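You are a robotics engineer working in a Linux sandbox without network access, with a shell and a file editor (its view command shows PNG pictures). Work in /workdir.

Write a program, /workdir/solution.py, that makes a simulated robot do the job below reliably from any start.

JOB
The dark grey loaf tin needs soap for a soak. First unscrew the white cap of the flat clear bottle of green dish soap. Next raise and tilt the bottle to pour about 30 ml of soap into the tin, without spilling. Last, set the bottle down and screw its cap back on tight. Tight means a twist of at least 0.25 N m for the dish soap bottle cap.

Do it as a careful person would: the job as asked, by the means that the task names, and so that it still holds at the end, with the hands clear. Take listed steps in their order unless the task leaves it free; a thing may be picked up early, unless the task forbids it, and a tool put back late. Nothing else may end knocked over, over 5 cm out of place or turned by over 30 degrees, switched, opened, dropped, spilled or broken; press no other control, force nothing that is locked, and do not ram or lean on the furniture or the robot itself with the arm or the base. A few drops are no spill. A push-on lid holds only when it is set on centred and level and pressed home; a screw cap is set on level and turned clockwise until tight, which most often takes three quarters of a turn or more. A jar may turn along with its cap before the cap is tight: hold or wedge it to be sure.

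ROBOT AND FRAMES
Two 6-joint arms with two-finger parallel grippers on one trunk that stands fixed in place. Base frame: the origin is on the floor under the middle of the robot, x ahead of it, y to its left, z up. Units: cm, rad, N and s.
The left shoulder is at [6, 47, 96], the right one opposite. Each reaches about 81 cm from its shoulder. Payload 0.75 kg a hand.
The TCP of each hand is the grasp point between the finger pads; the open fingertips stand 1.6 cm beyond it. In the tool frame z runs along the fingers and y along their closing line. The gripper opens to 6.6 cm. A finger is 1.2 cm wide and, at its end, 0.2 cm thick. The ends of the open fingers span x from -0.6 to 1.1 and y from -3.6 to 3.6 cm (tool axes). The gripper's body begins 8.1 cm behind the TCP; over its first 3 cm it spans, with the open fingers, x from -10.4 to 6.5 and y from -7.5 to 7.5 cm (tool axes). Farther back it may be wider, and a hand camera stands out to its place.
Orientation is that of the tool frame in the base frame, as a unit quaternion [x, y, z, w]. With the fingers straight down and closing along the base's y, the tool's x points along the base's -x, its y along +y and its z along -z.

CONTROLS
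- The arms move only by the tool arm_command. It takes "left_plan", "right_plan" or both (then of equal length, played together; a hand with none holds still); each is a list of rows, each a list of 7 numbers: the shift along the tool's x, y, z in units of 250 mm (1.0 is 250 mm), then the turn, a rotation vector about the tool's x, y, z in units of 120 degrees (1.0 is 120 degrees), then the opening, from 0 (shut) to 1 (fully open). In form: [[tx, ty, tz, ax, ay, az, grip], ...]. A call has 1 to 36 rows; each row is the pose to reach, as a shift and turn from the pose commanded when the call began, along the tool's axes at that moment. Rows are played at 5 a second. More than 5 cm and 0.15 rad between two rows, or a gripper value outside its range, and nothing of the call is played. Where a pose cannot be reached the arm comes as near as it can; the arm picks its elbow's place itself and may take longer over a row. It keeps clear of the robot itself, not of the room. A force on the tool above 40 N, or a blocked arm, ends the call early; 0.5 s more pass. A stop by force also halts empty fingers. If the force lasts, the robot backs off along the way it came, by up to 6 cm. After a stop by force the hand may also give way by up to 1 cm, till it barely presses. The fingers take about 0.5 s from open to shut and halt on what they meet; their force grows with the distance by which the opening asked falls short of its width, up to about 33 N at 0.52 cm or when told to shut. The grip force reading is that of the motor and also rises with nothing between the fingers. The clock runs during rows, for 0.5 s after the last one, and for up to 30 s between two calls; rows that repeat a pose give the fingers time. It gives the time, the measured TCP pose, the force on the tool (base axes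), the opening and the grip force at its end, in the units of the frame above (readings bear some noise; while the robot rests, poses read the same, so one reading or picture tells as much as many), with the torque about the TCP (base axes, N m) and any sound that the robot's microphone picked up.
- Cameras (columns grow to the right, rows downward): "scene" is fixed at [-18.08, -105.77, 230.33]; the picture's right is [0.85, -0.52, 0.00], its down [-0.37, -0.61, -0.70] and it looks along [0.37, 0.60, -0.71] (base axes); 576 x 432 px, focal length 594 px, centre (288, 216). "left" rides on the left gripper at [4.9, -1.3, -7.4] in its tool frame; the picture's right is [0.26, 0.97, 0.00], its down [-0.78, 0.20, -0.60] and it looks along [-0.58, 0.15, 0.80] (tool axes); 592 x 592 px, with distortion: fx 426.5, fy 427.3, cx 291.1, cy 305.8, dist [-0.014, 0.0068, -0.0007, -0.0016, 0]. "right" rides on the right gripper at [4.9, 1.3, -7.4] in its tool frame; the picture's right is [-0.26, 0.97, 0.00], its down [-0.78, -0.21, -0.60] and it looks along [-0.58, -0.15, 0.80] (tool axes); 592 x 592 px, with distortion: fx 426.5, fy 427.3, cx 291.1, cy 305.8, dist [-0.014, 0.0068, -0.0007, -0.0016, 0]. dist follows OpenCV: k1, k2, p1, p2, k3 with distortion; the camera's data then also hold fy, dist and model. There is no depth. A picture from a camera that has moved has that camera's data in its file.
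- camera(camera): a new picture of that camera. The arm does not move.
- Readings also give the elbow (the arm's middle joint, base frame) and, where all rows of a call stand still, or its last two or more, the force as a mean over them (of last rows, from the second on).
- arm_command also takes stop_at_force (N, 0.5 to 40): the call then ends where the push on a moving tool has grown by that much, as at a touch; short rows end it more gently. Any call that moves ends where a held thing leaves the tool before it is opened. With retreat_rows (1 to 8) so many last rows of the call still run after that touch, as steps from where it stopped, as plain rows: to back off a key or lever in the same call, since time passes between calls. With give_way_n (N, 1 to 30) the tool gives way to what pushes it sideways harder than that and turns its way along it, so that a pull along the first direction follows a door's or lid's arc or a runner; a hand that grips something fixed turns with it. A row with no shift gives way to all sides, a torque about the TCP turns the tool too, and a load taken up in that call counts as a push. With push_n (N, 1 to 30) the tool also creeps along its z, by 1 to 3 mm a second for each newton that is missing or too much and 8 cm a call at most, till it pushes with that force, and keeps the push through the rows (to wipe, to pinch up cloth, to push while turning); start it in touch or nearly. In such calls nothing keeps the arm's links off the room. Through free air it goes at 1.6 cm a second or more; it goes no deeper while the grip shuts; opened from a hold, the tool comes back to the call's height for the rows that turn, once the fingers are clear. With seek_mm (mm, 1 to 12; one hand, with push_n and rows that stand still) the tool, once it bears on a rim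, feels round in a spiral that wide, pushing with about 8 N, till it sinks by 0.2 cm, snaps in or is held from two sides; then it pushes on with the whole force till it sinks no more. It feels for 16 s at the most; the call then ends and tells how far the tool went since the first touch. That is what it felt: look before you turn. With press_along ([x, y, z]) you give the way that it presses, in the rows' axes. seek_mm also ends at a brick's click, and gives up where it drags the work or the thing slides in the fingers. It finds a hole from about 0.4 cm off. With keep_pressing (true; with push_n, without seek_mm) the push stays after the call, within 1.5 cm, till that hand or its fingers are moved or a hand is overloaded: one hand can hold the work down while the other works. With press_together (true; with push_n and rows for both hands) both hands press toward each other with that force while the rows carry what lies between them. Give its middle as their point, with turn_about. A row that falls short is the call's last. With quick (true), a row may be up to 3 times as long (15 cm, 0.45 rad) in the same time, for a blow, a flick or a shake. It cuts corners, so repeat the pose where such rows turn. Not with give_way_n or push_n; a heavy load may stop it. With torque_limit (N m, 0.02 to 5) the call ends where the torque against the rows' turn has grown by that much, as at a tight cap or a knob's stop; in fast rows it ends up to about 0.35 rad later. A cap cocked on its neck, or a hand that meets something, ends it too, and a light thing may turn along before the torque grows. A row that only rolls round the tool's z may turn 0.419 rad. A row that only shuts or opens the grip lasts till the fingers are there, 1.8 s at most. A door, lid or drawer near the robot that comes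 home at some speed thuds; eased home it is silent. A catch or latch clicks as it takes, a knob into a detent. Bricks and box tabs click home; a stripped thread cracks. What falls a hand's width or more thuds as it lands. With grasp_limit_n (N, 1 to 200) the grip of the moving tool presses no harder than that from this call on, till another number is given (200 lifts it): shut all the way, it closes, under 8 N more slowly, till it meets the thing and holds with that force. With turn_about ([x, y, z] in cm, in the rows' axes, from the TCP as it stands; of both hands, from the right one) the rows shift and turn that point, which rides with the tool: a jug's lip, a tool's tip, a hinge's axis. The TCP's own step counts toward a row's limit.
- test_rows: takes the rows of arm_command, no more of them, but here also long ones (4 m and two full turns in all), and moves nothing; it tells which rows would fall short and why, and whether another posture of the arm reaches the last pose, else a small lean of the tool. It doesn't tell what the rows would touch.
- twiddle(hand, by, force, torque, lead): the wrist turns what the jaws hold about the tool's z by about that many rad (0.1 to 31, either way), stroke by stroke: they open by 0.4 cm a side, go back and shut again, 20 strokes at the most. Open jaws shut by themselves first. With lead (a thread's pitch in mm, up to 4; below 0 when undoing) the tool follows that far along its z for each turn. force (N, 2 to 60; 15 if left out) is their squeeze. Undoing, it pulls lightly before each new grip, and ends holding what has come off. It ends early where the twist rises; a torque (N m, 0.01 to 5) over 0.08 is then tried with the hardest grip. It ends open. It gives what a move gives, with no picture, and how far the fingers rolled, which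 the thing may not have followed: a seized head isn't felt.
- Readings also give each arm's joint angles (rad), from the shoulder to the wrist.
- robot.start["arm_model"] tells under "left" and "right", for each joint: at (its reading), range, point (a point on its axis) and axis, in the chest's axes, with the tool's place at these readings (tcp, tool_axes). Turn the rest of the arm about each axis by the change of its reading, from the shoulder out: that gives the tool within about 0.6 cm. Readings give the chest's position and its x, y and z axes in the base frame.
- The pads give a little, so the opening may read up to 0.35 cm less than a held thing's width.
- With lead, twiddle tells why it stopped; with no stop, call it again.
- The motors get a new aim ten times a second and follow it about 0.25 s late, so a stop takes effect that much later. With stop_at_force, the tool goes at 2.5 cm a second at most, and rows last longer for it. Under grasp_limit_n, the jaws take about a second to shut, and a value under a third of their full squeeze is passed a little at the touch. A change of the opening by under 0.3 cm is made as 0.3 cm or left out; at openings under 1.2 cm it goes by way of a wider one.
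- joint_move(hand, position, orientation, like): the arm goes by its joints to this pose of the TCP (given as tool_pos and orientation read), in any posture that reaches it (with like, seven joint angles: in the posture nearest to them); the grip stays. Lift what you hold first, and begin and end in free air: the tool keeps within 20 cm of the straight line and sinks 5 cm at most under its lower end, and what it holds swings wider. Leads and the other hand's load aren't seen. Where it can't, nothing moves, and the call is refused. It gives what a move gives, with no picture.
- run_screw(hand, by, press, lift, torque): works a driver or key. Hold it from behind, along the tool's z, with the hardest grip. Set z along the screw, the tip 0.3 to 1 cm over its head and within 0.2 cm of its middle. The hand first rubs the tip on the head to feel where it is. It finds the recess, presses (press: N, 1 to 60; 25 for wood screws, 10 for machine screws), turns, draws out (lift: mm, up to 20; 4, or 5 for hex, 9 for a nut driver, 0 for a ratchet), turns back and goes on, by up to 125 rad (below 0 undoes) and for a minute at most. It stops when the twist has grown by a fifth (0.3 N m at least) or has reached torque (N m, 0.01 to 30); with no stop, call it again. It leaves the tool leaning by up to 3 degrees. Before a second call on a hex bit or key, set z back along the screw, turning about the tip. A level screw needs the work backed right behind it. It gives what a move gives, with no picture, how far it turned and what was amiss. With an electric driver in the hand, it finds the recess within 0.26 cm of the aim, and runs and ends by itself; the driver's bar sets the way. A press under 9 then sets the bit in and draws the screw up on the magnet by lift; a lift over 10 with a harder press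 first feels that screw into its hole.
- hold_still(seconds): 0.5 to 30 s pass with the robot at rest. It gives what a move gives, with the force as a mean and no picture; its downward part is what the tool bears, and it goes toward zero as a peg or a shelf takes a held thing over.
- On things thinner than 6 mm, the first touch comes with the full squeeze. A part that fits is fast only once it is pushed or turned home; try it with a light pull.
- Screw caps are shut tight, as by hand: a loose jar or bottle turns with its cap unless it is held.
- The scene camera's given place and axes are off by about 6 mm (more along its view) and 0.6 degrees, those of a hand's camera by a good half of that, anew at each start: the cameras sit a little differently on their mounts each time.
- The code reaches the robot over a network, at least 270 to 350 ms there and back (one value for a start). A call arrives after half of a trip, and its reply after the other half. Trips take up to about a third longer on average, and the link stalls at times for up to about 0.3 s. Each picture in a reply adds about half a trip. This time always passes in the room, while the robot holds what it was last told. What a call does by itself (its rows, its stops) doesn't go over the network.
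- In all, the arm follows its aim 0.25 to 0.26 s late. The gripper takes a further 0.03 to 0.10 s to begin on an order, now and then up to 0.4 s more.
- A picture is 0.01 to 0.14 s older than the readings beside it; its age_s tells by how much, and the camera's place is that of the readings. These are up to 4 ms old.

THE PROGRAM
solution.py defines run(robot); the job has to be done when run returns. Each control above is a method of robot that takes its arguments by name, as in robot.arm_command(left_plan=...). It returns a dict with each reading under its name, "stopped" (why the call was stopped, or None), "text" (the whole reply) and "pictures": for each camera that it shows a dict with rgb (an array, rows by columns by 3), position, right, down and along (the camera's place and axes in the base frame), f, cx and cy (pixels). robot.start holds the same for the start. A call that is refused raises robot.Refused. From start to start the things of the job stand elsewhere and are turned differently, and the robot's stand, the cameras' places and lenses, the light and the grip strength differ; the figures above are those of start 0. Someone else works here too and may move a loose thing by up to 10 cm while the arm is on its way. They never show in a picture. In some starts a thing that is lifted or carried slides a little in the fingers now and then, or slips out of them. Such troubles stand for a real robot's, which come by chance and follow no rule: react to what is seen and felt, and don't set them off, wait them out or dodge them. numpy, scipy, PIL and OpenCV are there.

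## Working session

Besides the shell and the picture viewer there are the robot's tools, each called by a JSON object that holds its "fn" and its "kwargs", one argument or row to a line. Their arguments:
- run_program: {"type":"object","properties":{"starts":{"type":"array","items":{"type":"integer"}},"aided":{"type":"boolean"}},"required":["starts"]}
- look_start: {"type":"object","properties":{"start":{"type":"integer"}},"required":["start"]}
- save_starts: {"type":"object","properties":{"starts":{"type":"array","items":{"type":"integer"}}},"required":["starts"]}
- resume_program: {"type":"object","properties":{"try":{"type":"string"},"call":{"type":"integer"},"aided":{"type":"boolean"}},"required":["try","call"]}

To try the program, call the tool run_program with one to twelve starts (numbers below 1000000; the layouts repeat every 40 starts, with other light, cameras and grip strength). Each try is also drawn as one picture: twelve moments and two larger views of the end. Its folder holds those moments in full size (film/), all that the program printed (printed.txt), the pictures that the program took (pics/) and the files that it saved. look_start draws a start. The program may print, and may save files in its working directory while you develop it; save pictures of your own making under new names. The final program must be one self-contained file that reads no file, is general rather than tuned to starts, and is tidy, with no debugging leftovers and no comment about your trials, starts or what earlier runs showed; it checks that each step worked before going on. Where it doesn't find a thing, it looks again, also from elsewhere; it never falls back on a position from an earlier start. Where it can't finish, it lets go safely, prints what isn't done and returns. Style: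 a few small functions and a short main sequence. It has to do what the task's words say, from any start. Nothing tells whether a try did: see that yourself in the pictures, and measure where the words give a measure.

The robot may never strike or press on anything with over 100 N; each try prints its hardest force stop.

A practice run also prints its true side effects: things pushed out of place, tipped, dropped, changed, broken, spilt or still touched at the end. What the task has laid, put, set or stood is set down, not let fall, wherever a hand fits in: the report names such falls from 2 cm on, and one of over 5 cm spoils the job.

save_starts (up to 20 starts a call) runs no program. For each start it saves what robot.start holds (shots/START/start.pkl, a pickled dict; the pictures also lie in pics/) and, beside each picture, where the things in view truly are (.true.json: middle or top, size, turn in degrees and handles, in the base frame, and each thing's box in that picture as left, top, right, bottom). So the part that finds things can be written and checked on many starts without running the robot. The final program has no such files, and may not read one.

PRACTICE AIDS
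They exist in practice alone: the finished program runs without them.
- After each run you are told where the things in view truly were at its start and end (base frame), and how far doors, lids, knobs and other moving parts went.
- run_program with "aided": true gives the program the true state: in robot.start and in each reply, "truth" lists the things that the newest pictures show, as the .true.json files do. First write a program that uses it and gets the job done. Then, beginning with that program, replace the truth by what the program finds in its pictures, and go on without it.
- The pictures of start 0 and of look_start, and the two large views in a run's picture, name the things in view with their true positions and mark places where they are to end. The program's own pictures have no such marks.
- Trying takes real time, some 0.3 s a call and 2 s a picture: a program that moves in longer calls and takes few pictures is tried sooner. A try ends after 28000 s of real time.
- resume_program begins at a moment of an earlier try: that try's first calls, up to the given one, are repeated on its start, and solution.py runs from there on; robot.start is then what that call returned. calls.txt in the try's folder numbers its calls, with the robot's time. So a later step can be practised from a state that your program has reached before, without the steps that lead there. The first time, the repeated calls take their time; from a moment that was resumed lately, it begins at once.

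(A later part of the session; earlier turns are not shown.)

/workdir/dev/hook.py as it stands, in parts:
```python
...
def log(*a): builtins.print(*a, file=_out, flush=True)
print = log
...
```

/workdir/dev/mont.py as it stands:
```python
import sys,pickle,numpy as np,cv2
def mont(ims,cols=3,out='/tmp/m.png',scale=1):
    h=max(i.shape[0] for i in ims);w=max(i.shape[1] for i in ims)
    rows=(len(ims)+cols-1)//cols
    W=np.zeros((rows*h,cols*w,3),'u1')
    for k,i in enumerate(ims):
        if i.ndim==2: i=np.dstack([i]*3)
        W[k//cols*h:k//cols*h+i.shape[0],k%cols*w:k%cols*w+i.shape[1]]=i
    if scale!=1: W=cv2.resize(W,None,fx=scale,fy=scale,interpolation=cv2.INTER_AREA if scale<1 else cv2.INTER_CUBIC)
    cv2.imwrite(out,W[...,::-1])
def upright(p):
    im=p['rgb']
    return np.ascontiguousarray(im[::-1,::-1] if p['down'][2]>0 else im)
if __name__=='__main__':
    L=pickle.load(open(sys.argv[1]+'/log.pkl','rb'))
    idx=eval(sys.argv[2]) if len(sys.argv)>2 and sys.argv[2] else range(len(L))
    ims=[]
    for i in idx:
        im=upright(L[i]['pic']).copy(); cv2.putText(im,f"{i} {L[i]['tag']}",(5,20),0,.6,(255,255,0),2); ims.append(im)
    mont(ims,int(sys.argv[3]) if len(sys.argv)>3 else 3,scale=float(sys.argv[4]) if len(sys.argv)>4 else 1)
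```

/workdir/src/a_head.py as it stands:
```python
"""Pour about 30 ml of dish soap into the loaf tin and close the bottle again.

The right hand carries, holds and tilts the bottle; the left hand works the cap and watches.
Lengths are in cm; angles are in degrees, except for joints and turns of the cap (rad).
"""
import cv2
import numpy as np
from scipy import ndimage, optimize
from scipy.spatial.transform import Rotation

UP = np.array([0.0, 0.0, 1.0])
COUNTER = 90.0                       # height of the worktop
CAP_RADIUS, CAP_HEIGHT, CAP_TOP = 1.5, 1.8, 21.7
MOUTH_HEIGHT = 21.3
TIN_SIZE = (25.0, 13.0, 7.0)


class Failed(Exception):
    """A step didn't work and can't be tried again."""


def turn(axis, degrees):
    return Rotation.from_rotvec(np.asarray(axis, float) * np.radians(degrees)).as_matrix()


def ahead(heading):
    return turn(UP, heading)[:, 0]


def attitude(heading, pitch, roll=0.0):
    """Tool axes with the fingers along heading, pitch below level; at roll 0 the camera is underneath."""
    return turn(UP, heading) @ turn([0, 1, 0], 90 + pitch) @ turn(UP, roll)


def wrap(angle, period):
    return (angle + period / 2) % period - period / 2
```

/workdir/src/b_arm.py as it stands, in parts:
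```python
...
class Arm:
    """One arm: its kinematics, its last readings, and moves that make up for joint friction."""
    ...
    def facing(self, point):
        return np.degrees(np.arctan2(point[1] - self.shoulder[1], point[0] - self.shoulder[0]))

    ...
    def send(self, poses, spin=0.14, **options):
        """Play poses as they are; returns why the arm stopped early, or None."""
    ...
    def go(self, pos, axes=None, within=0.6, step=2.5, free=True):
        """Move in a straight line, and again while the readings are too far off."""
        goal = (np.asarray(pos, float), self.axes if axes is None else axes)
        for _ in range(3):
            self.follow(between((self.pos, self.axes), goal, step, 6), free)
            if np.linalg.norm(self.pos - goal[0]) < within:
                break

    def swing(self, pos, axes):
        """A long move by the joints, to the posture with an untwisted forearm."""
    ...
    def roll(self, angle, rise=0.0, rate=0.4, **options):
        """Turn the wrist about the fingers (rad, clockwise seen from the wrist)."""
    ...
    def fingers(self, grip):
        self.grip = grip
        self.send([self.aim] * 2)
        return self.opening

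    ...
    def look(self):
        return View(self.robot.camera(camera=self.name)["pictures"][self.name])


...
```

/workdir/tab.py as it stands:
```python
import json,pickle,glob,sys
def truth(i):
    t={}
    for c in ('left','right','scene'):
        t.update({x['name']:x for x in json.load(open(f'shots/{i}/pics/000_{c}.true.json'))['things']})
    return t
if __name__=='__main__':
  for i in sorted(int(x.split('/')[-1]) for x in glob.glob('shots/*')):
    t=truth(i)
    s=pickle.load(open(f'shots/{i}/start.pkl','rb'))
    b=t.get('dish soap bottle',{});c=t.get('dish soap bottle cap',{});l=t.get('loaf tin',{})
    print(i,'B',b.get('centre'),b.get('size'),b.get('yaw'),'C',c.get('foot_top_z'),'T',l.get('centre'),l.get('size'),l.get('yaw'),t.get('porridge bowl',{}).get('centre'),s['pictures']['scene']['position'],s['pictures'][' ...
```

```bash
cd /workdir; cut -c1-250 runs/010_start7/out.txt | head -50; python3 dev/mont.py runs/010_start7 "" 4 0.75
```

```text
1 PIC0 left look
2 60s l go [ 33.2   17.53 116.01] o6.58 q[ 0.83  0.2   0.96  0.    1.94 -0.01] F[-13.  13. -16.] Mz-0.01 B[33.7, 17.0, 100.7] y-111 t2 C[33.4, 17.1, 110.8] y-111 t2  
3 62s l go [ 33.07  17.33 115.93] o6.58 q[ 0.83  0.2   0.97 -0.    1.94 -0.  ] F[ 4. -6. 10.] Mz-0.02 B[33.7, 17.0, 100.7] y-111 t2 C[33.4, 17.2, 110.8] y-111 t2  
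4 63s l go [ 33.04  17.34 115.64] o6.58 q[ 0.83  0.2   0.98 -0.    1.94 -0.  ] F[ 4. -5.  8.] Mz0.04 B[33.7, 17.0, 100.7] y-111 t2 C[33.4, 17.2, 110.8] y-111 t2  
5 65s l roll [ 33.11  17.55 115.56] o6.58 q[ 0.83  0.2   0.98 -0.    1.94 -2.8 ] F[ 4. -5.  8.] Mz0.07 B[33.7, 17.1, 100.7] y-111 t2 C[33.4, 17.2, 110.8] y-111 t2  
6 66s l go [ 33.14  17.54 113.22] o6.58 q[ 0.83  0.15  1.13 -0.    1.81 -2.81] F[ 15. -14.  12.] Mz0.0 B[33.7, 17.1, 100.7] y-111 t2 C[33.4, 17.2, 110.8] y-111 t2  
7 67s l go [ 33.1   17.54 112.67] o6.58 q[ 0.83  0.15  1.15 -0.    1.8  -2.8 ] F[ 3. -1.  8.] Mz0.01 B[33.7, 17.1, 100.7] y-111 t2 C[33.4, 17.2, 110.8] y-111 t2  
8 68s l go [ 33.1   17.52 112.69] o6.58 q[ 0.83  0.16  1.15 -0.    1.81 -2.8 ] F[-10.  13. -14.] Mz-0.05 B[33.7, 17.1, 100.7] y-111 t2 C[33.4, 17.2, 110.8] y-111 t2  
9 70s l fingers [ 33.27  17.64 112.74] o2.94 q[ 0.83  0.16  1.14 -0.01  1.81 -2.8 ] F[-5.  9.  0.] Mz0.03 B[33.7, 17.0, 100.7] y-111 t2 C[33.4, 16.9, 110.8] y-111 t2  
10 PIC1 left look
11 73s l roll [ 33.26  17.74 112.77] o2.94 q[ 0.83  0.16  1.14 -0.01  1.82 -1.41] F[-2.  7.  0.] Mz-0.1 B[33.7, 17.1, 100.7] y-111 t2 C[33.3, 17.1, 110.9] y-32 t2  
12 PIC2 left look
13 75s l roll [ 33.34  17.75 112.88] o2.94 q[ 0.82  0.16  1.13 -0.01  1.82 -0.01] F[-12.  16. -10.] Mz-0.06 B[33.7, 17.1, 100.7] y-111 t2 C[33.4, 17.1, 111.0] y49 t2  
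14 PIC3 left look
15 77s l roll [ 33.34  17.9  112.92] o2.94 q[ 0.82  0.16  1.13 -0.01  1.83  1.38] F[-12.  16.  -8.] Mz-0.03 B[33.7, 17.1, 100.7] y-111 t2 C[33.4, 17.2, 111.1] y129 t2  
16 PIC4 left look
17 79s l roll [ 33.33  17.8  112.98] o2.94 q[ 0.82  0.16  1.13 -0.01  1.83  2.79] F[-5. 10. -5.] Mz-0.03 B[33.8, 17.1, 100.7] y-111 t2 C[33.4, 17.1, 111.2] y-151 t3  
18 PIC5 left look
19 81s l go [ 33.39  17.77 115.96] o2.94 q[ 0.82  0.21  0.96 -0.01  1.95  2.79] F[-14.  14. -16.] Mz0.05 B[33.8, 17.0, 100.7] y-111 t2 C[33.5, 17.0, 114.2] y-151 t4  
20 83s l roll [ 33.44  17.78 116.  ] o2.94 q[ 0.82  0.21  0.95 -0.01  1.96 -0.01] F[-10.  10.  -9.] Mz0.01 B[33.8, 17.1, 100.7] y-111 t1 C[33.5, 17.1, 114.2] y50 t4  
21 PIC6 left look
22 85s l go [ 31.42  20.04 116.17] o2.94 q[ 0.82  0.1   1.1  -0.01  1.93 -0.02] F[ 14. -13.  13.] Mz0.02 B[33.8, 17.1, 100.7] y-111 t1 C[31.5, 19.4, 114.4] y49 t4  
23 PIC7 left look
24 87s l go [ 35.27  15.36 115.82] o2.94 q[ 0.82  0.38  0.69  0.    2.07 -0.01] F[-17.  18. -19.] Mz0.0 B[33.8, 17.1, 100.7] y-111 t1 C[35.2, 14.7, 114.0] y49 t3  
25 PIC8 left look
26 88s l go [ 34.66  16.11 114.83] o2.94 q[ 0.82  0.31  0.84  0.    2.   -0.01] F[ 16. -18.  16.] Mz0.03 B[33.8, 17.1, 100.7] y-111 t1 C[34.6, 15.4, 113.0] y49 t3  
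27 PIC9 left look
28 90s l go [ 33.92  17.07 119.2 ] o2.94 q[ 0.82  0.37  0.58  0.    2.19 -0.02] F[-18.  17. -22.] Mz0.02 B[33.8, 17.1, 100.7] y-111 t1 C[33.9, 16.3, 117.4] y49 t3  
29 91s l go [ 33.88  17.13 119.27] o2.94 q[ 0.82  0.38  0.57  0.    2.2  -0.02] F[-17.  16. -22.] Mz0.03 B[33.8, 17.1, 100.7] y-111 t1 C[33.8, 16.4, 117.5] y49 t3  
30 92s l go [ 33.41  17.75 120.44] o2.94 q[ 0.82  0.34  0.58  0.    2.2  -0.02] F[-0. -1. -8.] Mz0.09 B[33.8, 17.1, 100.7] y-111 t1 C[33.4, 16.9, 118.6] y49 t4  
Traceback (most recent call last):
  File "solution.py", line 244, in run
    try: _run(spy)
         ~~~~^^^^^
  File "solution.py", line 205, in run
    left.go(seat + 7 * UP + 1 * ahead(hl), RL); left.look()
    ~~~~~~~^^^^^^^^^^^^^^^^^^^^^^^^^^^^^^^^^^^
  File "solution.py", line 138, in go
    self.follow(between((self.pos, self.axes), goal, step, 6), free)
    ~~~~~~~~~~~^^^^^^^^^^^^^^^^^^^^^^^^^^^^^^^^^^^^^^^^^^^^^^^^^^^^^
  File "solution.py", line 132, in follow
    self.learn(start)
    ~~~~~~~~~~^^^^^^^
  File "solution.py", line 100, in learn
    asked = self.joints_for(*self.aim, self.joints)
  File "solution.py", line 79, in joints_for
    raise Failed(f"the {self.name} arm can't reach {np.round(pos)}")
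<run_path>.Failed: the left arm can't reach [ 33.  18. 122.]
```

View /tmp/m.png

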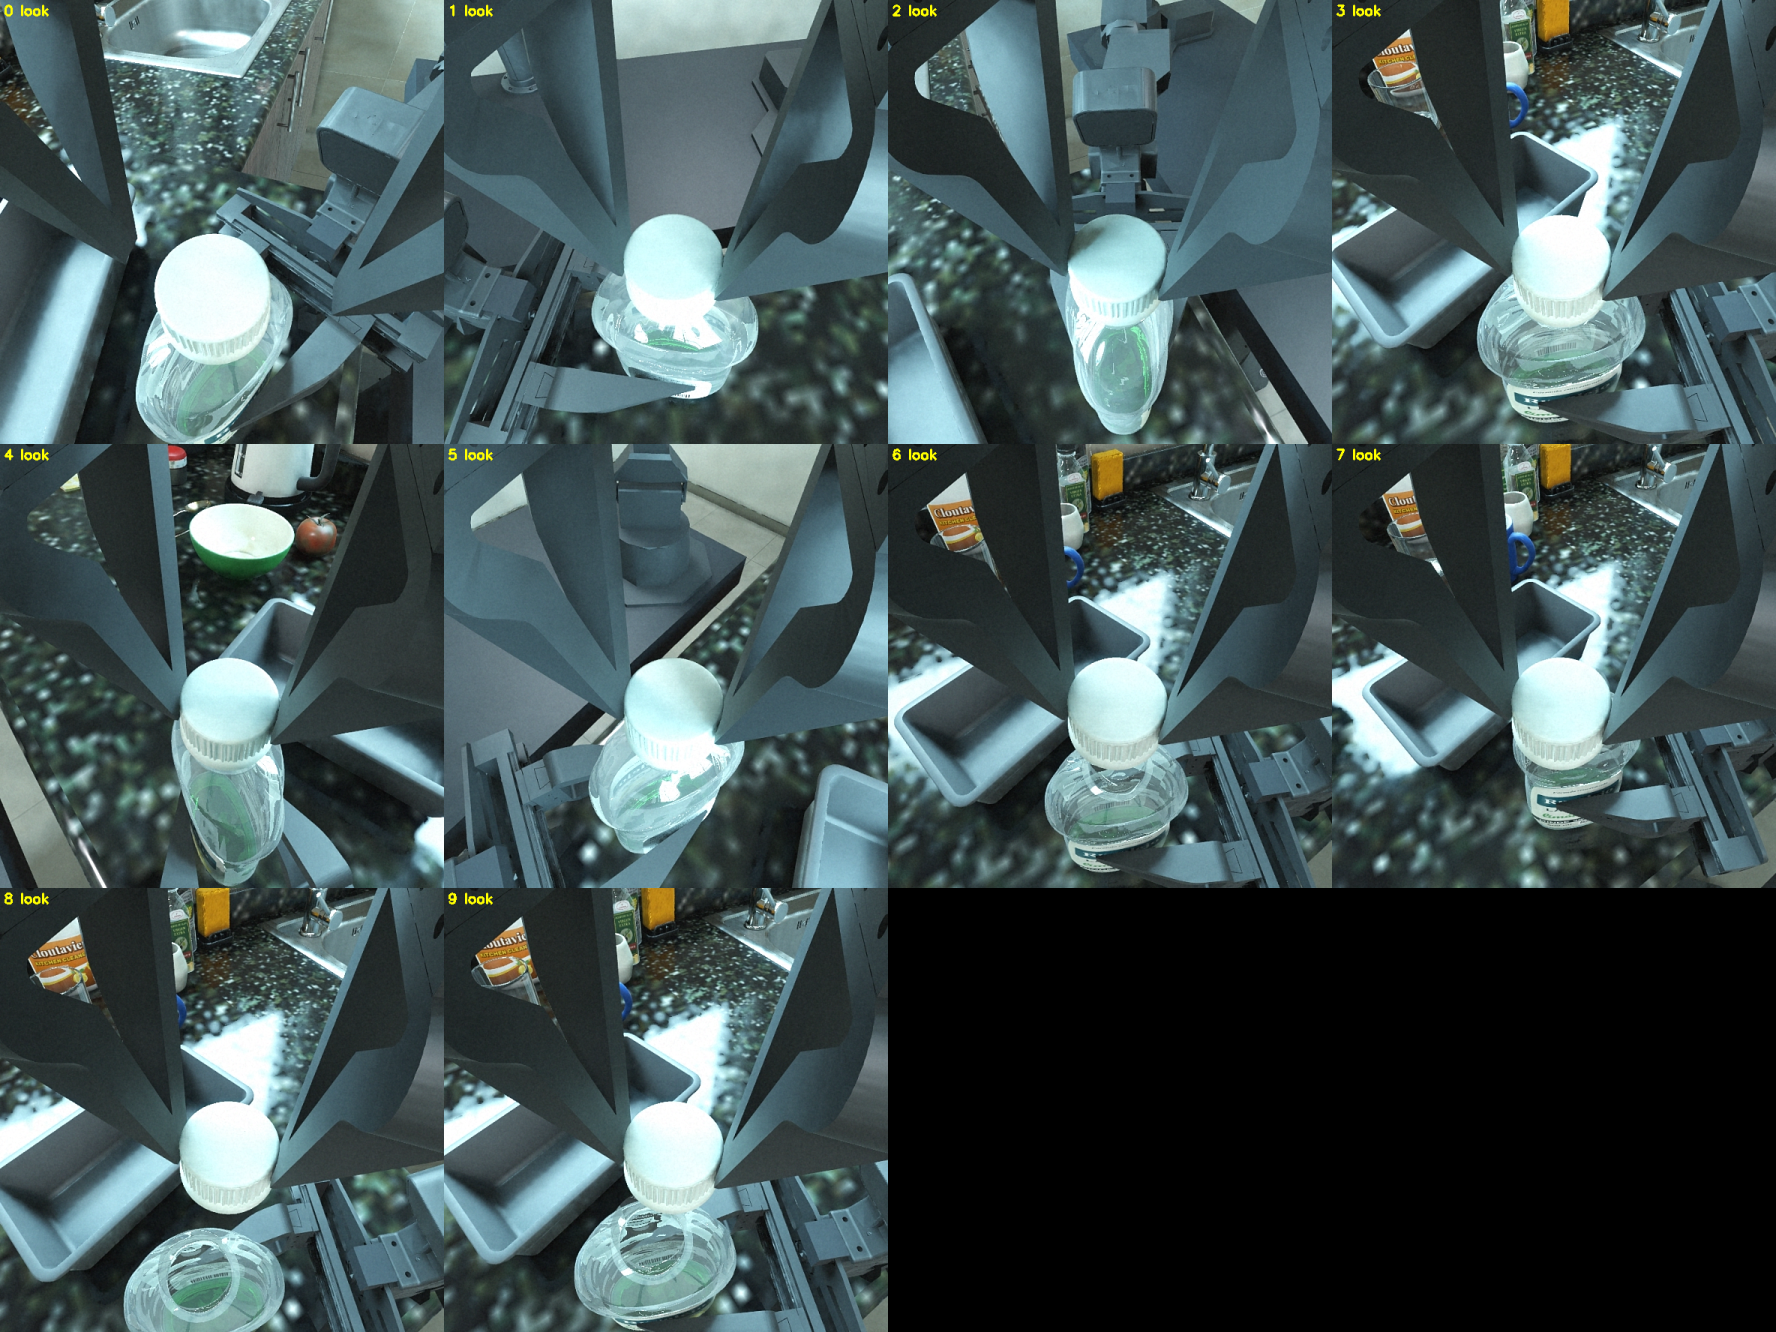

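```bash
cd /workdir && tail -14 runs/010_start7/calls.txt | cut -c1-200
cat > dev/e8.py <<'E'
class View:
    def __init__(s, pic): s.pic = pic
def run(robot):
    T = robot.T; left, right = Arm(robot, 'left'), Arm(robot, 'right'); right.grip = left.grip = 0
    seat = np.array([33.33, 17.8, 112.98]); hl = left.facing(seat); RL = attitude(hl, 90)
    left.go(seat + 2 * UP, RL, .3); left.roll(-2.8)
    left.go(seat + 1.0 * UP, RL @ turn(UP, -160), .3)
    log(left.send([left.aim] * 3, push_n=8, seek_mm=4)); log(robot.last['text'])
    left.look()
    left.aim = (left.pos, left.axes)
    for k in range(8):
        s = left.roll(.7, rate=.25, push_n=5, torque_limit=.4); log(robot.last['text'].split('\n')[0])
        if s: break
    left.look()
    left.fingers(1); left.aim = (left.pos, left.axes); left.roll(-3); left.fingers(0)
    for k in range(4):
        s = left.roll(.7, rate=.1, torque_limit=.4); log(robot.last['text'].split('\n')[0])
        if s: break
    left.fingers(1); left.go(left.pos + 4 * UP); right.fingers(1); right.go(right.pos - 10 * right.axes[:, 2]); left.look()
E
cat src/a_head.py src/b_arm.py dev/e8.py dev/hook.py > solution.py
```

```text
61 79.2 s arm_command
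62 79.6 s camera
63 80.9 s arm_command
64 83.2 s arm_command
65 83.6 s camera
66 84.9 s arm_command
67 85.3 s camera
68 86.9 s arm_command
69 87.3 s camera
70 88.5 s arm_command
71 88.8 s camera
72 90.4 s arm_command
73 91.4 s arm_command
74 92.4 s arm_command
```

{"fn": "resume_program", "kwargs": {
  "try": "010_start7",
  "call": 70,
  "aided": true
}}

```text
start 7: the program ran to its end; ended at 133 s after 28 calls; force stops 1, the hardest at 40 N; side effects: none; picture: runs/011_start7/film.png
truly, at the start (base frame, cm): dish soap bottle middle [53.5, -7.5, 100.7], turned -102.0 degrees; loaf tin middle [50.7, 16.9, 93.5], turned 106.0 degrees; porridge bowl middle [60.5, 43.5, 93.4], turned -90.0 degrees; dish brush middle [32.0, 80.0, 92.0], turned -90.0 degrees; used fork middle [60.0, 56.0, 91.1], turned -6.0 degrees; greasy spoon middle [60.0, 61.0, 90.9], turned 3.0 degrees; mug of coffee middle [59.0, 71.5, 94.7], turned -120.0 degrees
truly, at the end (base frame, cm): dish soap bottle middle [34.1, 17.3, 100.7], turned -112.0 degrees; loaf tin middle [50.7, 16.9, 93.5], turned 106.0 degrees; dish soap bottle cap middle [34.1, 17.3, 110.8], turned -147.0 degrees; top drawer middle [47.5, 18.4, 77.4], slid to 0.0 (shut 0.0, open 42.0); used mug middle [71.0, 6.5, 94.7], turned -140.0 degrees; porridge bowl middle [60.5, 43.5, 93.4], turned -90.0 degrees
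truly, parts that move: top drawer slides from 0 (shut) to 420 (open) mm: 0 at the start, 0 to 0 on the way, 0 at the end
```

```bash
cd /workdir && cut -c1-420 runs/011_start7/out.txt | head -70
```

```text
1 90s l go [ 32.94  18.27 116.61] o2.94 q[ 0.82  0.17  0.99 -0.    1.93 -0.  ] F[ 14. -15.  14.] Mz-0.07 B[33.8, 17.1, 100.7] y-111 t1 C[33.0, 17.5, 114.9] y50 t5  
2 91s l go [ 32.88  18.34 116.38] o2.94 q[ 0.82  0.17  1.   -0.01  1.93  0.  ] F[ 1. -2.  7.] Mz0.0 B[33.8, 17.1, 100.7] y-111 t1 C[32.9, 17.6, 114.6] y50 t5  
3 92s l go [ 32.94  18.47 116.28] o2.94 q[ 0.82  0.17  1.   -0.01  1.94  0.  ] F[-11.  12. -13.] Mz0.04 B[33.8, 17.1, 100.7] y-111 t1 C[33.0, 17.8, 114.5] y50 t4  
4 94s l roll [ 33.08  18.46 116.33] o2.94 q[ 0.81  0.17  1.   -0.    1.93  2.79] F[-1.  0. -0.] Mz-0.02 B[33.8, 17.1, 100.7] y-111 t1 C[33.2, 17.7, 114.5] y-150 t4  
5 95s l go [ 33.3   18.08 114.07] o2.94 q[ 0.81  0.18  1.07 -0.    1.89  2.79] F[ 4. -1. 11.] Mz0.04 B[33.8, 17.1, 100.7] y-111 t1 C[33.4, 17.4, 112.2] y-150 t3  
6 101s l  [ 33.59  18.03 113.78] o2.94 q[ 0.82  0.15  1.12 -0.01  1.82  2.8 ] F[-5.  7. -9.] Mz0.04 B[34.0, 17.0, 100.7] y-112 t0 C[33.7, 17.2, 112.0] y-149 t12 stopped in row 3 (left hand): the force on the tool passed its limit at 40 N (the readings are from after the stop); the commanded pose is now the measured one the left tool went since the first touch: [0.25, 0.0, -0.26] | stops so far: 1, the hardest at 40 N
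stopped in row 3 (left hand): the force on the tool passed its limit at 40 N (the readings are from after the stop); the commanded pose is now the measured one
time: 101.2
left_tool_pos: [33.59, 18.03, 113.78]
left_orientation: [0.838, -0.545, 0.027, 0.0]
left_ft_force: [-5.0, 6.6, -8.6]
left_mean force: [2.23, -1.4, 18.55]
left_moment: [-0.26, -0.27, 0.04]
left_opening: 2.94
left_finger_force: 32.4
left_joint angles: [0.817, 0.147, 0.0, 1.124, -0.012, 1.817, 2.8]
left_elbow: [13.01, 39.51, 124.78]
right_tool_pos: [34.64, 16.94, 99.83]
right_orientation: [-0.38, 0.597, 0.393, 0.587]
right_ft_force: [-1.2, -4.3, -0.8]
right_mean force: [-0.95, -3.51, 2.59]
right_moment: [0.25, -0.08, -0.02]
right_opening: 3.9
right_finger_force: 32.7
right_joint angles: [1.147, 0.71, 0.0, 1.382, -0.023, -0.52, 0.04]
right_elbow: [15.91, -25.01, 114.79]
left joints allow a turn about the tool's z of: [5.76, -0.175]
the left tool went since the first touch: [0.25, 0.0, -0.26]
chest position: [-0.0, -0.0, 96.0]
chest axes: [[1.0, 0.0, 0.0], [0.0, 1.0, 0.0], [0.0, 0.0, 1.0]]
stops so far: 1, the hardest at 40 N
stopped in row 3 (left hand): the force on the tool passed its limit at 40 N (the readings are from after the stop); the commanded pose is now the measured one
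7 PIC0 left look
8 103s l roll [ 33.78  17.93 113.01] o2.94 q[ 0.81  0.15  1.15 -0.01  1.79  2.1 ] F[ 12. -10.  15.] Mz-0.02 B[34.0, 17.0, 100.7] y-112 t0 C[33.9, 17.1, 111.2] y171 t9  stops so far: 1, the hardest at 40 N
time: 103.1
9 104s l roll [ 33.82  17.88 112.93] o2.94 q[ 0.81  0.13  1.17 -0.01  1.77  1.41] F[ 13. -13.  20.] Mz0.07 B[33.9, 17.0, 100.7] y-112 t0 C[33.9, 17.1, 111.2] y131 t6  stops so far: 1, the hardest at 40 N
time: 104.5
10 106s l roll [ 33.68  17.79 112.86] o2.94 q[ 0.82  0.13  1.17 -0.01  1.77  0.71] F[ 10. -10.  18.] Mz0.06 B[33.9, 17.1, 100.7] y-112 t1 C[33.7, 17.1, 111.1] y92 t1  stops so far: 1, the hardest at 40 N
time: 106.0
11 108s l roll [ 33.47  17.63 112.79] o2.94 q[0.82 0.13 1.18 0.   1.76 0.02] F[ 11. -13.  19.] Mz0.03 B[33.8, 17.1, 100.7] y-112 t1 C[33.6, 17.0, 111.1] y52 t2  stops so far: 1, the hardest at 40 N
time: 107.5
12 109s l roll [ 33.42  17.63 112.73] o2.94 q[ 0.82  0.13  1.19  0.    1.76 -0.68] F[ 5. -8. 15.] Mz0.04 B[33.8, 17.1, 100.7] y-112 t2 C[33.5, 16.9, 111.0] y12 t2  stops so far: 1, the hardest at 40 N
time: 108.9
13 110s l roll [ 33.29  17.69 112.65] o2.94 q[ 0.82  0.12  1.19  0.    1.76 -1.39] F[ 3. -6. 16.] Mz0.0 B[33.7, 17.1, 100.7] y-112 t2 C[33.4, 17.0, 111.0] y-28 t2  stops so far: 1, the hardest at 40 N
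time: 110.3
14 112s l roll [ 33.43  17.69 112.59] o2.94 q[ 0.82  0.12  1.2  -0.    1.75 -2.09] F[  8. -12.  20.] Mz0.09 B[33.8, 17.1, 100.7] y-112 t1 C[33.5, 17.0, 110.9] y-70 t2  stops so far: 1, the hardest at 40 N
time: 111.9
15 113s l roll [ 33.55  17.63 112.48] o2.94 q[ 0.82  0.12  1.2  -0.01  1.73 -2.79] F[  9. -11.  19.] Mz0.04 B[33.9, 17.0, 100.7] y-112 t1 C[33.7, 16.9, 110.9] y-109 t2  stops so far: 1, the hardest at 40 N
time: 113.3
16 PIC1 left look
17 115s l fingers [ 33.58  17.81 112.21] o6.6 q[ 0.82  0.12  1.21 -0.01  1.74 -2.8 ] F[ 2. -4.  6.] Mz0.02 B[33.9, 17.0, 100.7] y-112 t1 C[33.8, 16.9, 110.9] y-110 t1  stops so far: 1, the hardest at 40 N
18 117s l roll [ 33.6   17.96 112.1 ] o6.6 q[ 0.82  0.12  1.22 -0.01  1.74 -1.31] F[ 2. -1.  6.] Mz-0.07 B[33.9, 17.0, 100.7] y-112 t1 C[33.8, 16.9, 110.9] y-110 t1  stops so far: 1, the hardest at 40 N
19 119s l roll [ 33.57  17.93 112.07] o6.6 q[ 0.82  0.12  1.22 -0.01  1.74  0.18] F[-6.  6. -5.] Mz0.02 B[33.9, 17.0, 100.7] y-112 t1 C[33.8, 16.9, 110.9] y-110 t1  stops so far: 1, the hardest at 40 N
20 120s l fingers [ 33.55  17.93 112.05] o2.86 q[ 0.82  0.12  1.21 -0.01  1.74  0.2 ] F[-8.  7.  0.] Mz0.03 B[34.0, 17.0, 100.7] y-112 t0 C[33.9, 17.0, 110.9] y-110 t0  stops so far: 1, the hardest at 40 N
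21 123s l roll [ 33.44  17.82 112.05] o2.89 q[ 0.82  0.12  1.21 -0.    1.74 -0.45] F[-3.  4. -3.] Mz-0.08 B[33.9, 17.0, 100.8] y-112 t2 C[33.6, 16.8, 110.9] y-146 t2 stopped in row 7 (left hand): the torque grew by the amount asked; the commanded pose is now the measured one stops so far: 1, the hardest at 40 N | stopped in row 7 (left hand): the torque grew by the amount asked; the commanded pose is now the measured
time: 123.2
22 125s l fingers [ 33.43  17.81 112.06] o6.58 q[ 0.82  0.12  1.21  0.    1.74 -0.45] F[-3.  3. -3.] Mz-0.02 B[33.9, 17.0, 100.8] y-112 t2 C[33.6, 16.7, 110.9] y-147 t2  stops so far: 1, the hardest at 40 N
23 126s l go [ 33.33  17.91 116.23] o6.58 q[ 0.82  0.16  1.01  0.    1.89 -0.45] F[-11.  14. -15.] Mz-0.07 B[33.9, 17.0, 100.8] y-112 t2 C[33.7, 16.7, 110.9] y-147 t2  stops so far: 1, the hardest at 40 N
24 128s r fingers [34.58 17.   99.87] o6.6 q[ 1.15  0.71  1.38 -0.03 -0.52  0.04] F[-1. -4. -1.] Mz0.02 B[34.2, 17.3, 100.7] y-112 t0 C[34.3, 17.3, 110.8] y-147 t0  stops so far: 1, the hardest at 40 N
25 130s r go [ 30.91   7.9  101.05] o6.6 q[ 1.14  0.44  1.87 -0.04 -0.76  0.04] F[ 6. 16. -7.] Mz-0.05 B[34.1, 17.3, 100.7] y-112 t0 C[34.1, 17.3, 110.8] y-147 t0  stops so far: 1, the hardest at 40 N
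26 131s r go [ 30.53   7.91 100.75] o6.6 q[ 1.15  0.44  1.88 -0.02 -0.76  0.03] F[ 1. -0.  4.] Mz0.05 B[34.1, 17.3, 100.7] y-112 t0 C[34.1, 17.3, 110.8] y-147 t0  stops so far: 1, the hardest at 40 N
27 132s r go [ 30.36   7.93 100.54] o6.6 q[ 1.15  0.44  1.88 -0.02 -0.76  0.04] F[-0.  3.  4.] Mz-0.07 B[34.1, 17.3, 100.7] y-112 t0 C[34.1, 17.3, 110.8] y-147 t0  stops so far: 1, the hardest at 40 N
28 PIC2 left look
```

```bash
cd /workdir && python3 - <<'E'
import pickle
L=pickle.load(open('runs/007_start1/log.pkl','rb'))
print([(i,e['cam'],e['tag']) for i,e in enumerate(L)])
E
python3 dev/mont.py runs/007_start1 "[0,5,6,7,9,10,12,13,15,16,18,19,21,22,24,26]" 4 0.75
```

```text
[(0, 'right', 'start'), (1, 'left', '0'), (2, 'right', '0'), (3, 'left', '60'), (4, 'right', '60'), (5, 'left', '80'), (6, 'right', '80'), (7, 'left', '86'), (8, 'right', '86'), (9, 'left', '90'), (10, 'right', '90'), (11, 'left', '90 later'), (12, 'left', '94'), (13, 'right', '94'), (14, 'left', '94 later'), (15, 'left', '98'), (16, 'right', '98'), (17, 'left', '98 later'), (18, 'left', '102'), (19, 'right', '102'), (20, 'left', '102 later'), (21, 'left', '106'), (22, 'right', '106'), (23, 'left', '106 later'), (24, 'left', '110'), (25, 'right', '110'), (26, 'left', '110 later'), (27, 'left', 'end'), (28, 'right', 'end')]
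```

View /tmp/m.png

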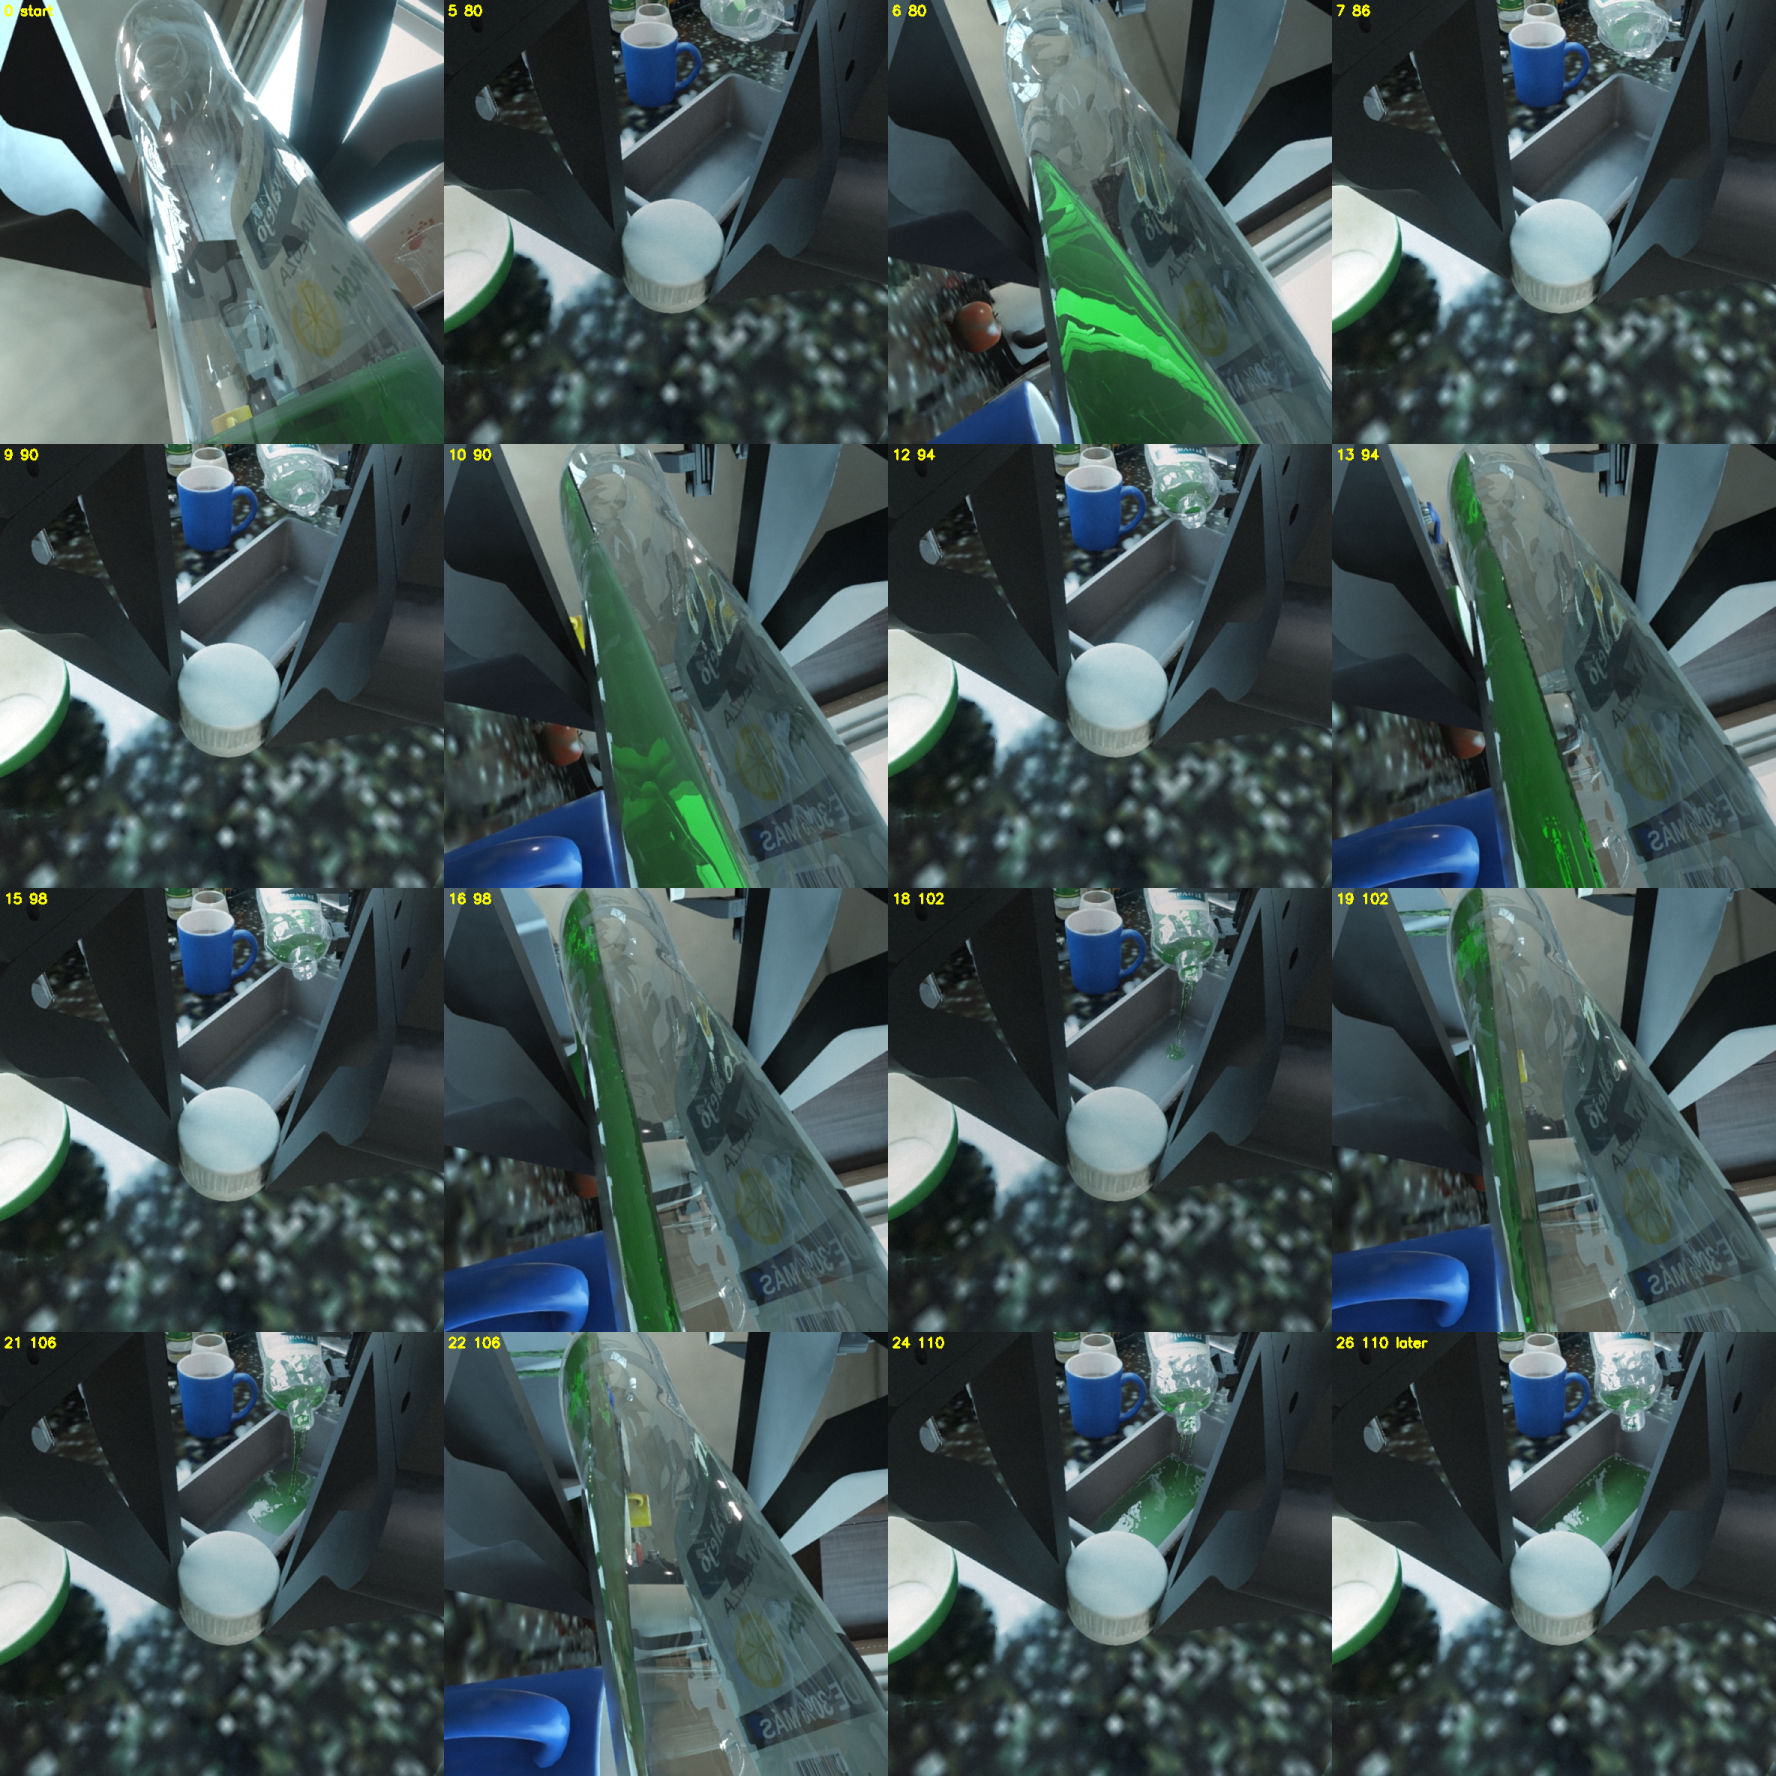

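```bash
cd /workdir && cat > dev/e9.py <<'E'
class View:
    def __init__(s, pic): s.pic = pic
def run(robot):
    T = robot.T; left, right = Arm(robot, 'left'), Arm(robot, 'right')
    b = np.array(T['dish soap bottle']['centre']); yaw = T['dish soap bottle']['yaw']
    for arm, h in ((right, yaw), (left, yaw - 90)):
        for d, z, p in ((21, 101.5, 36), (15, 108, 36), (15, 101.5, 60)):
            R = attitude(h + 9 * arm.side, p, -12 * arm.side); cam = np.array([b[0], b[1], z]) - d * ahead(h)
            pos = cam - R @ [4.9, 1.3 * arm.side, -7.4]
            if d == 21: arm.swing(pos + 6 * UP, R)
            arm.go(pos, R); arm.look()
        arm.go(arm.pos - 12 * ahead(h) + 10 * UP)
E
cat src/a_head.py src/b_arm.py dev/e9.py dev/hook.py > solution.py
python3 - <<'E'
import numpy as np,sys
sys.path.insert(0,'/workdir')
from tab import truth
out=[]
for i in range(40):
    t=truth(i)['loaf tin'];a=np.radians(t['yaw']);c=np.array(t['centre'][:2])
    P=[c+u*np.array([np.cos(a),np.sin(a)])+v*np.array([-np.sin(a),np.cos(a)]) for u in np.linspace(-7,7,15) for v in (0,)]
    out.append((i,round(np.linalg.norm(c-[6,-47]),1),round(min(np.linalg.norm(p-[6,-47]) for p in P),1),round(np.linalg.norm(c-[6,47]),1)))
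print(sorted(out,key=lambda x:-x[2])[:16]); print(max(o[3] for o in out),min(o[3] for o in out))
E
```

```text
[(17, np.float64(92.2), np.float64(88.0), np.float64(66.0)), (30, np.float64(87.1), np.float64(83.0), np.float64(50.4)), (37, np.float64(84.0), np.float64(81.6), np.float64(51.7)), (9, np.float64(87.1), np.float64(81.3), np.float64(50.2)), (11, np.float64(83.8), np.float64(81.3), np.float64(57.9)), (32, np.float64(85.8), np.float64(81.2), np.float64(52.5)), (20, np.float64(84.8), np.float64(80.6), np.float64(54.9)), (34, np.float64(85.5), np.float64(80.4), np.float64(51.9)), (0, np.float64(85.2), np.float64(80.3), np.float64(57.6)), (3, np.float64(83.6), np.float64(80.1), np.float64(59.7)), (12, np.float64(83.0), np.float64(79.9), np.float64(53.2)), (21, np.float64(85.4), np.float64(79.4), np.float64(52.2)), (19, np.float64(84.1), np.float64(79.1), np.float64(56.7)), (38, np.float64(84.9), np.float64(78.1), np.float64(50.4)), (36, np.float64(81.8), np.float64(77.7), np.float64(59.2)), (27, np.float64(81.3), np.float64(77.6), np.float64(53.3))]
66.2 50.2
```

{"fn": "run_program", "kwargs": {
  "starts": [1],
  "aided": true
}}

```text
start 1: the program ran to its end; ended at 23 s after 16 calls; force stops 0; side effects: none; picture: runs/012_start1/film.png
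truly, at the start (base frame, cm): dish soap bottle middle [48.3, -7.8, 100.7], turned 42.0 degrees; loaf tin middle [53.1, 14.1, 93.5], turned -82.0 degrees; porridge bowl middle [60.5, 43.5, 93.4], turned -90.0 degrees; dish brush middle [32.0, 80.0, 92.0], turned -90.0 degrees; used fork middle [60.0, 56.0, 91.1], turned -6.0 degrees; dish soap bottle cap middle [48.3, -7.8, 110.8], turned 42.0 degrees; greasy spoon middle [60.0, 61.0, 90.9], turned 3.0 degrees; mug of coffee middle [59.0, 71.5, 94.7], turned -120.0 degrees
truly, at the end (base frame, cm): dish soap bottle middle [48.3, -7.8, 100.7], turned 42.0 degrees; loaf tin middle [53.1, 14.1, 93.5], turned -82.0 degrees; dish soap bottle cap middle [48.3, -7.8, 110.8], turned 42.0 degrees; top drawer middle [47.5, 18.4, 77.4], slid to 0.0 (shut 0.0, open 42.0); used mug middle [71.0, 6.5, 94.7], turned -140.0 degrees
truly, parts that move: top drawer slides from 0 (shut) to 420 (open) mm: 0 at the start, 0 to 0 on the way, 0 at the end; second drawer slides from 0 (shut) to 420 (open) mm: 0 at the start, 0 to 0 on the way, 0 at the end
```

```bash
cd /workdir && python3 dev/mont.py runs/012_start1 "" 3 1; tail -3 runs/012_start1/out.txt | cut -c1-200
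```

```text
14 20s l go [42.68 -3.26 97.73] o6.59 q[ 0.93  0.62  1.01  0.04  0.99 -0.29] F[-14.  22.  -6.] Mz0.01 B[48.3, -7.8, 100.7] y42 t0 C[48.3, -7.8, 110.8] y42 t0  
15 PIC5 left look
16 23s l go [ 34.86   5.64 107.72] o6.59 q[ 0.95  0.15  1.41  0.02  1.06 -0.26] F[ 12. -15.   6.] Mz-0.02 B[48.3, -7.8, 100.7] y42 t0 C[48.3, -7.8, 110.8] y42 t0  
```

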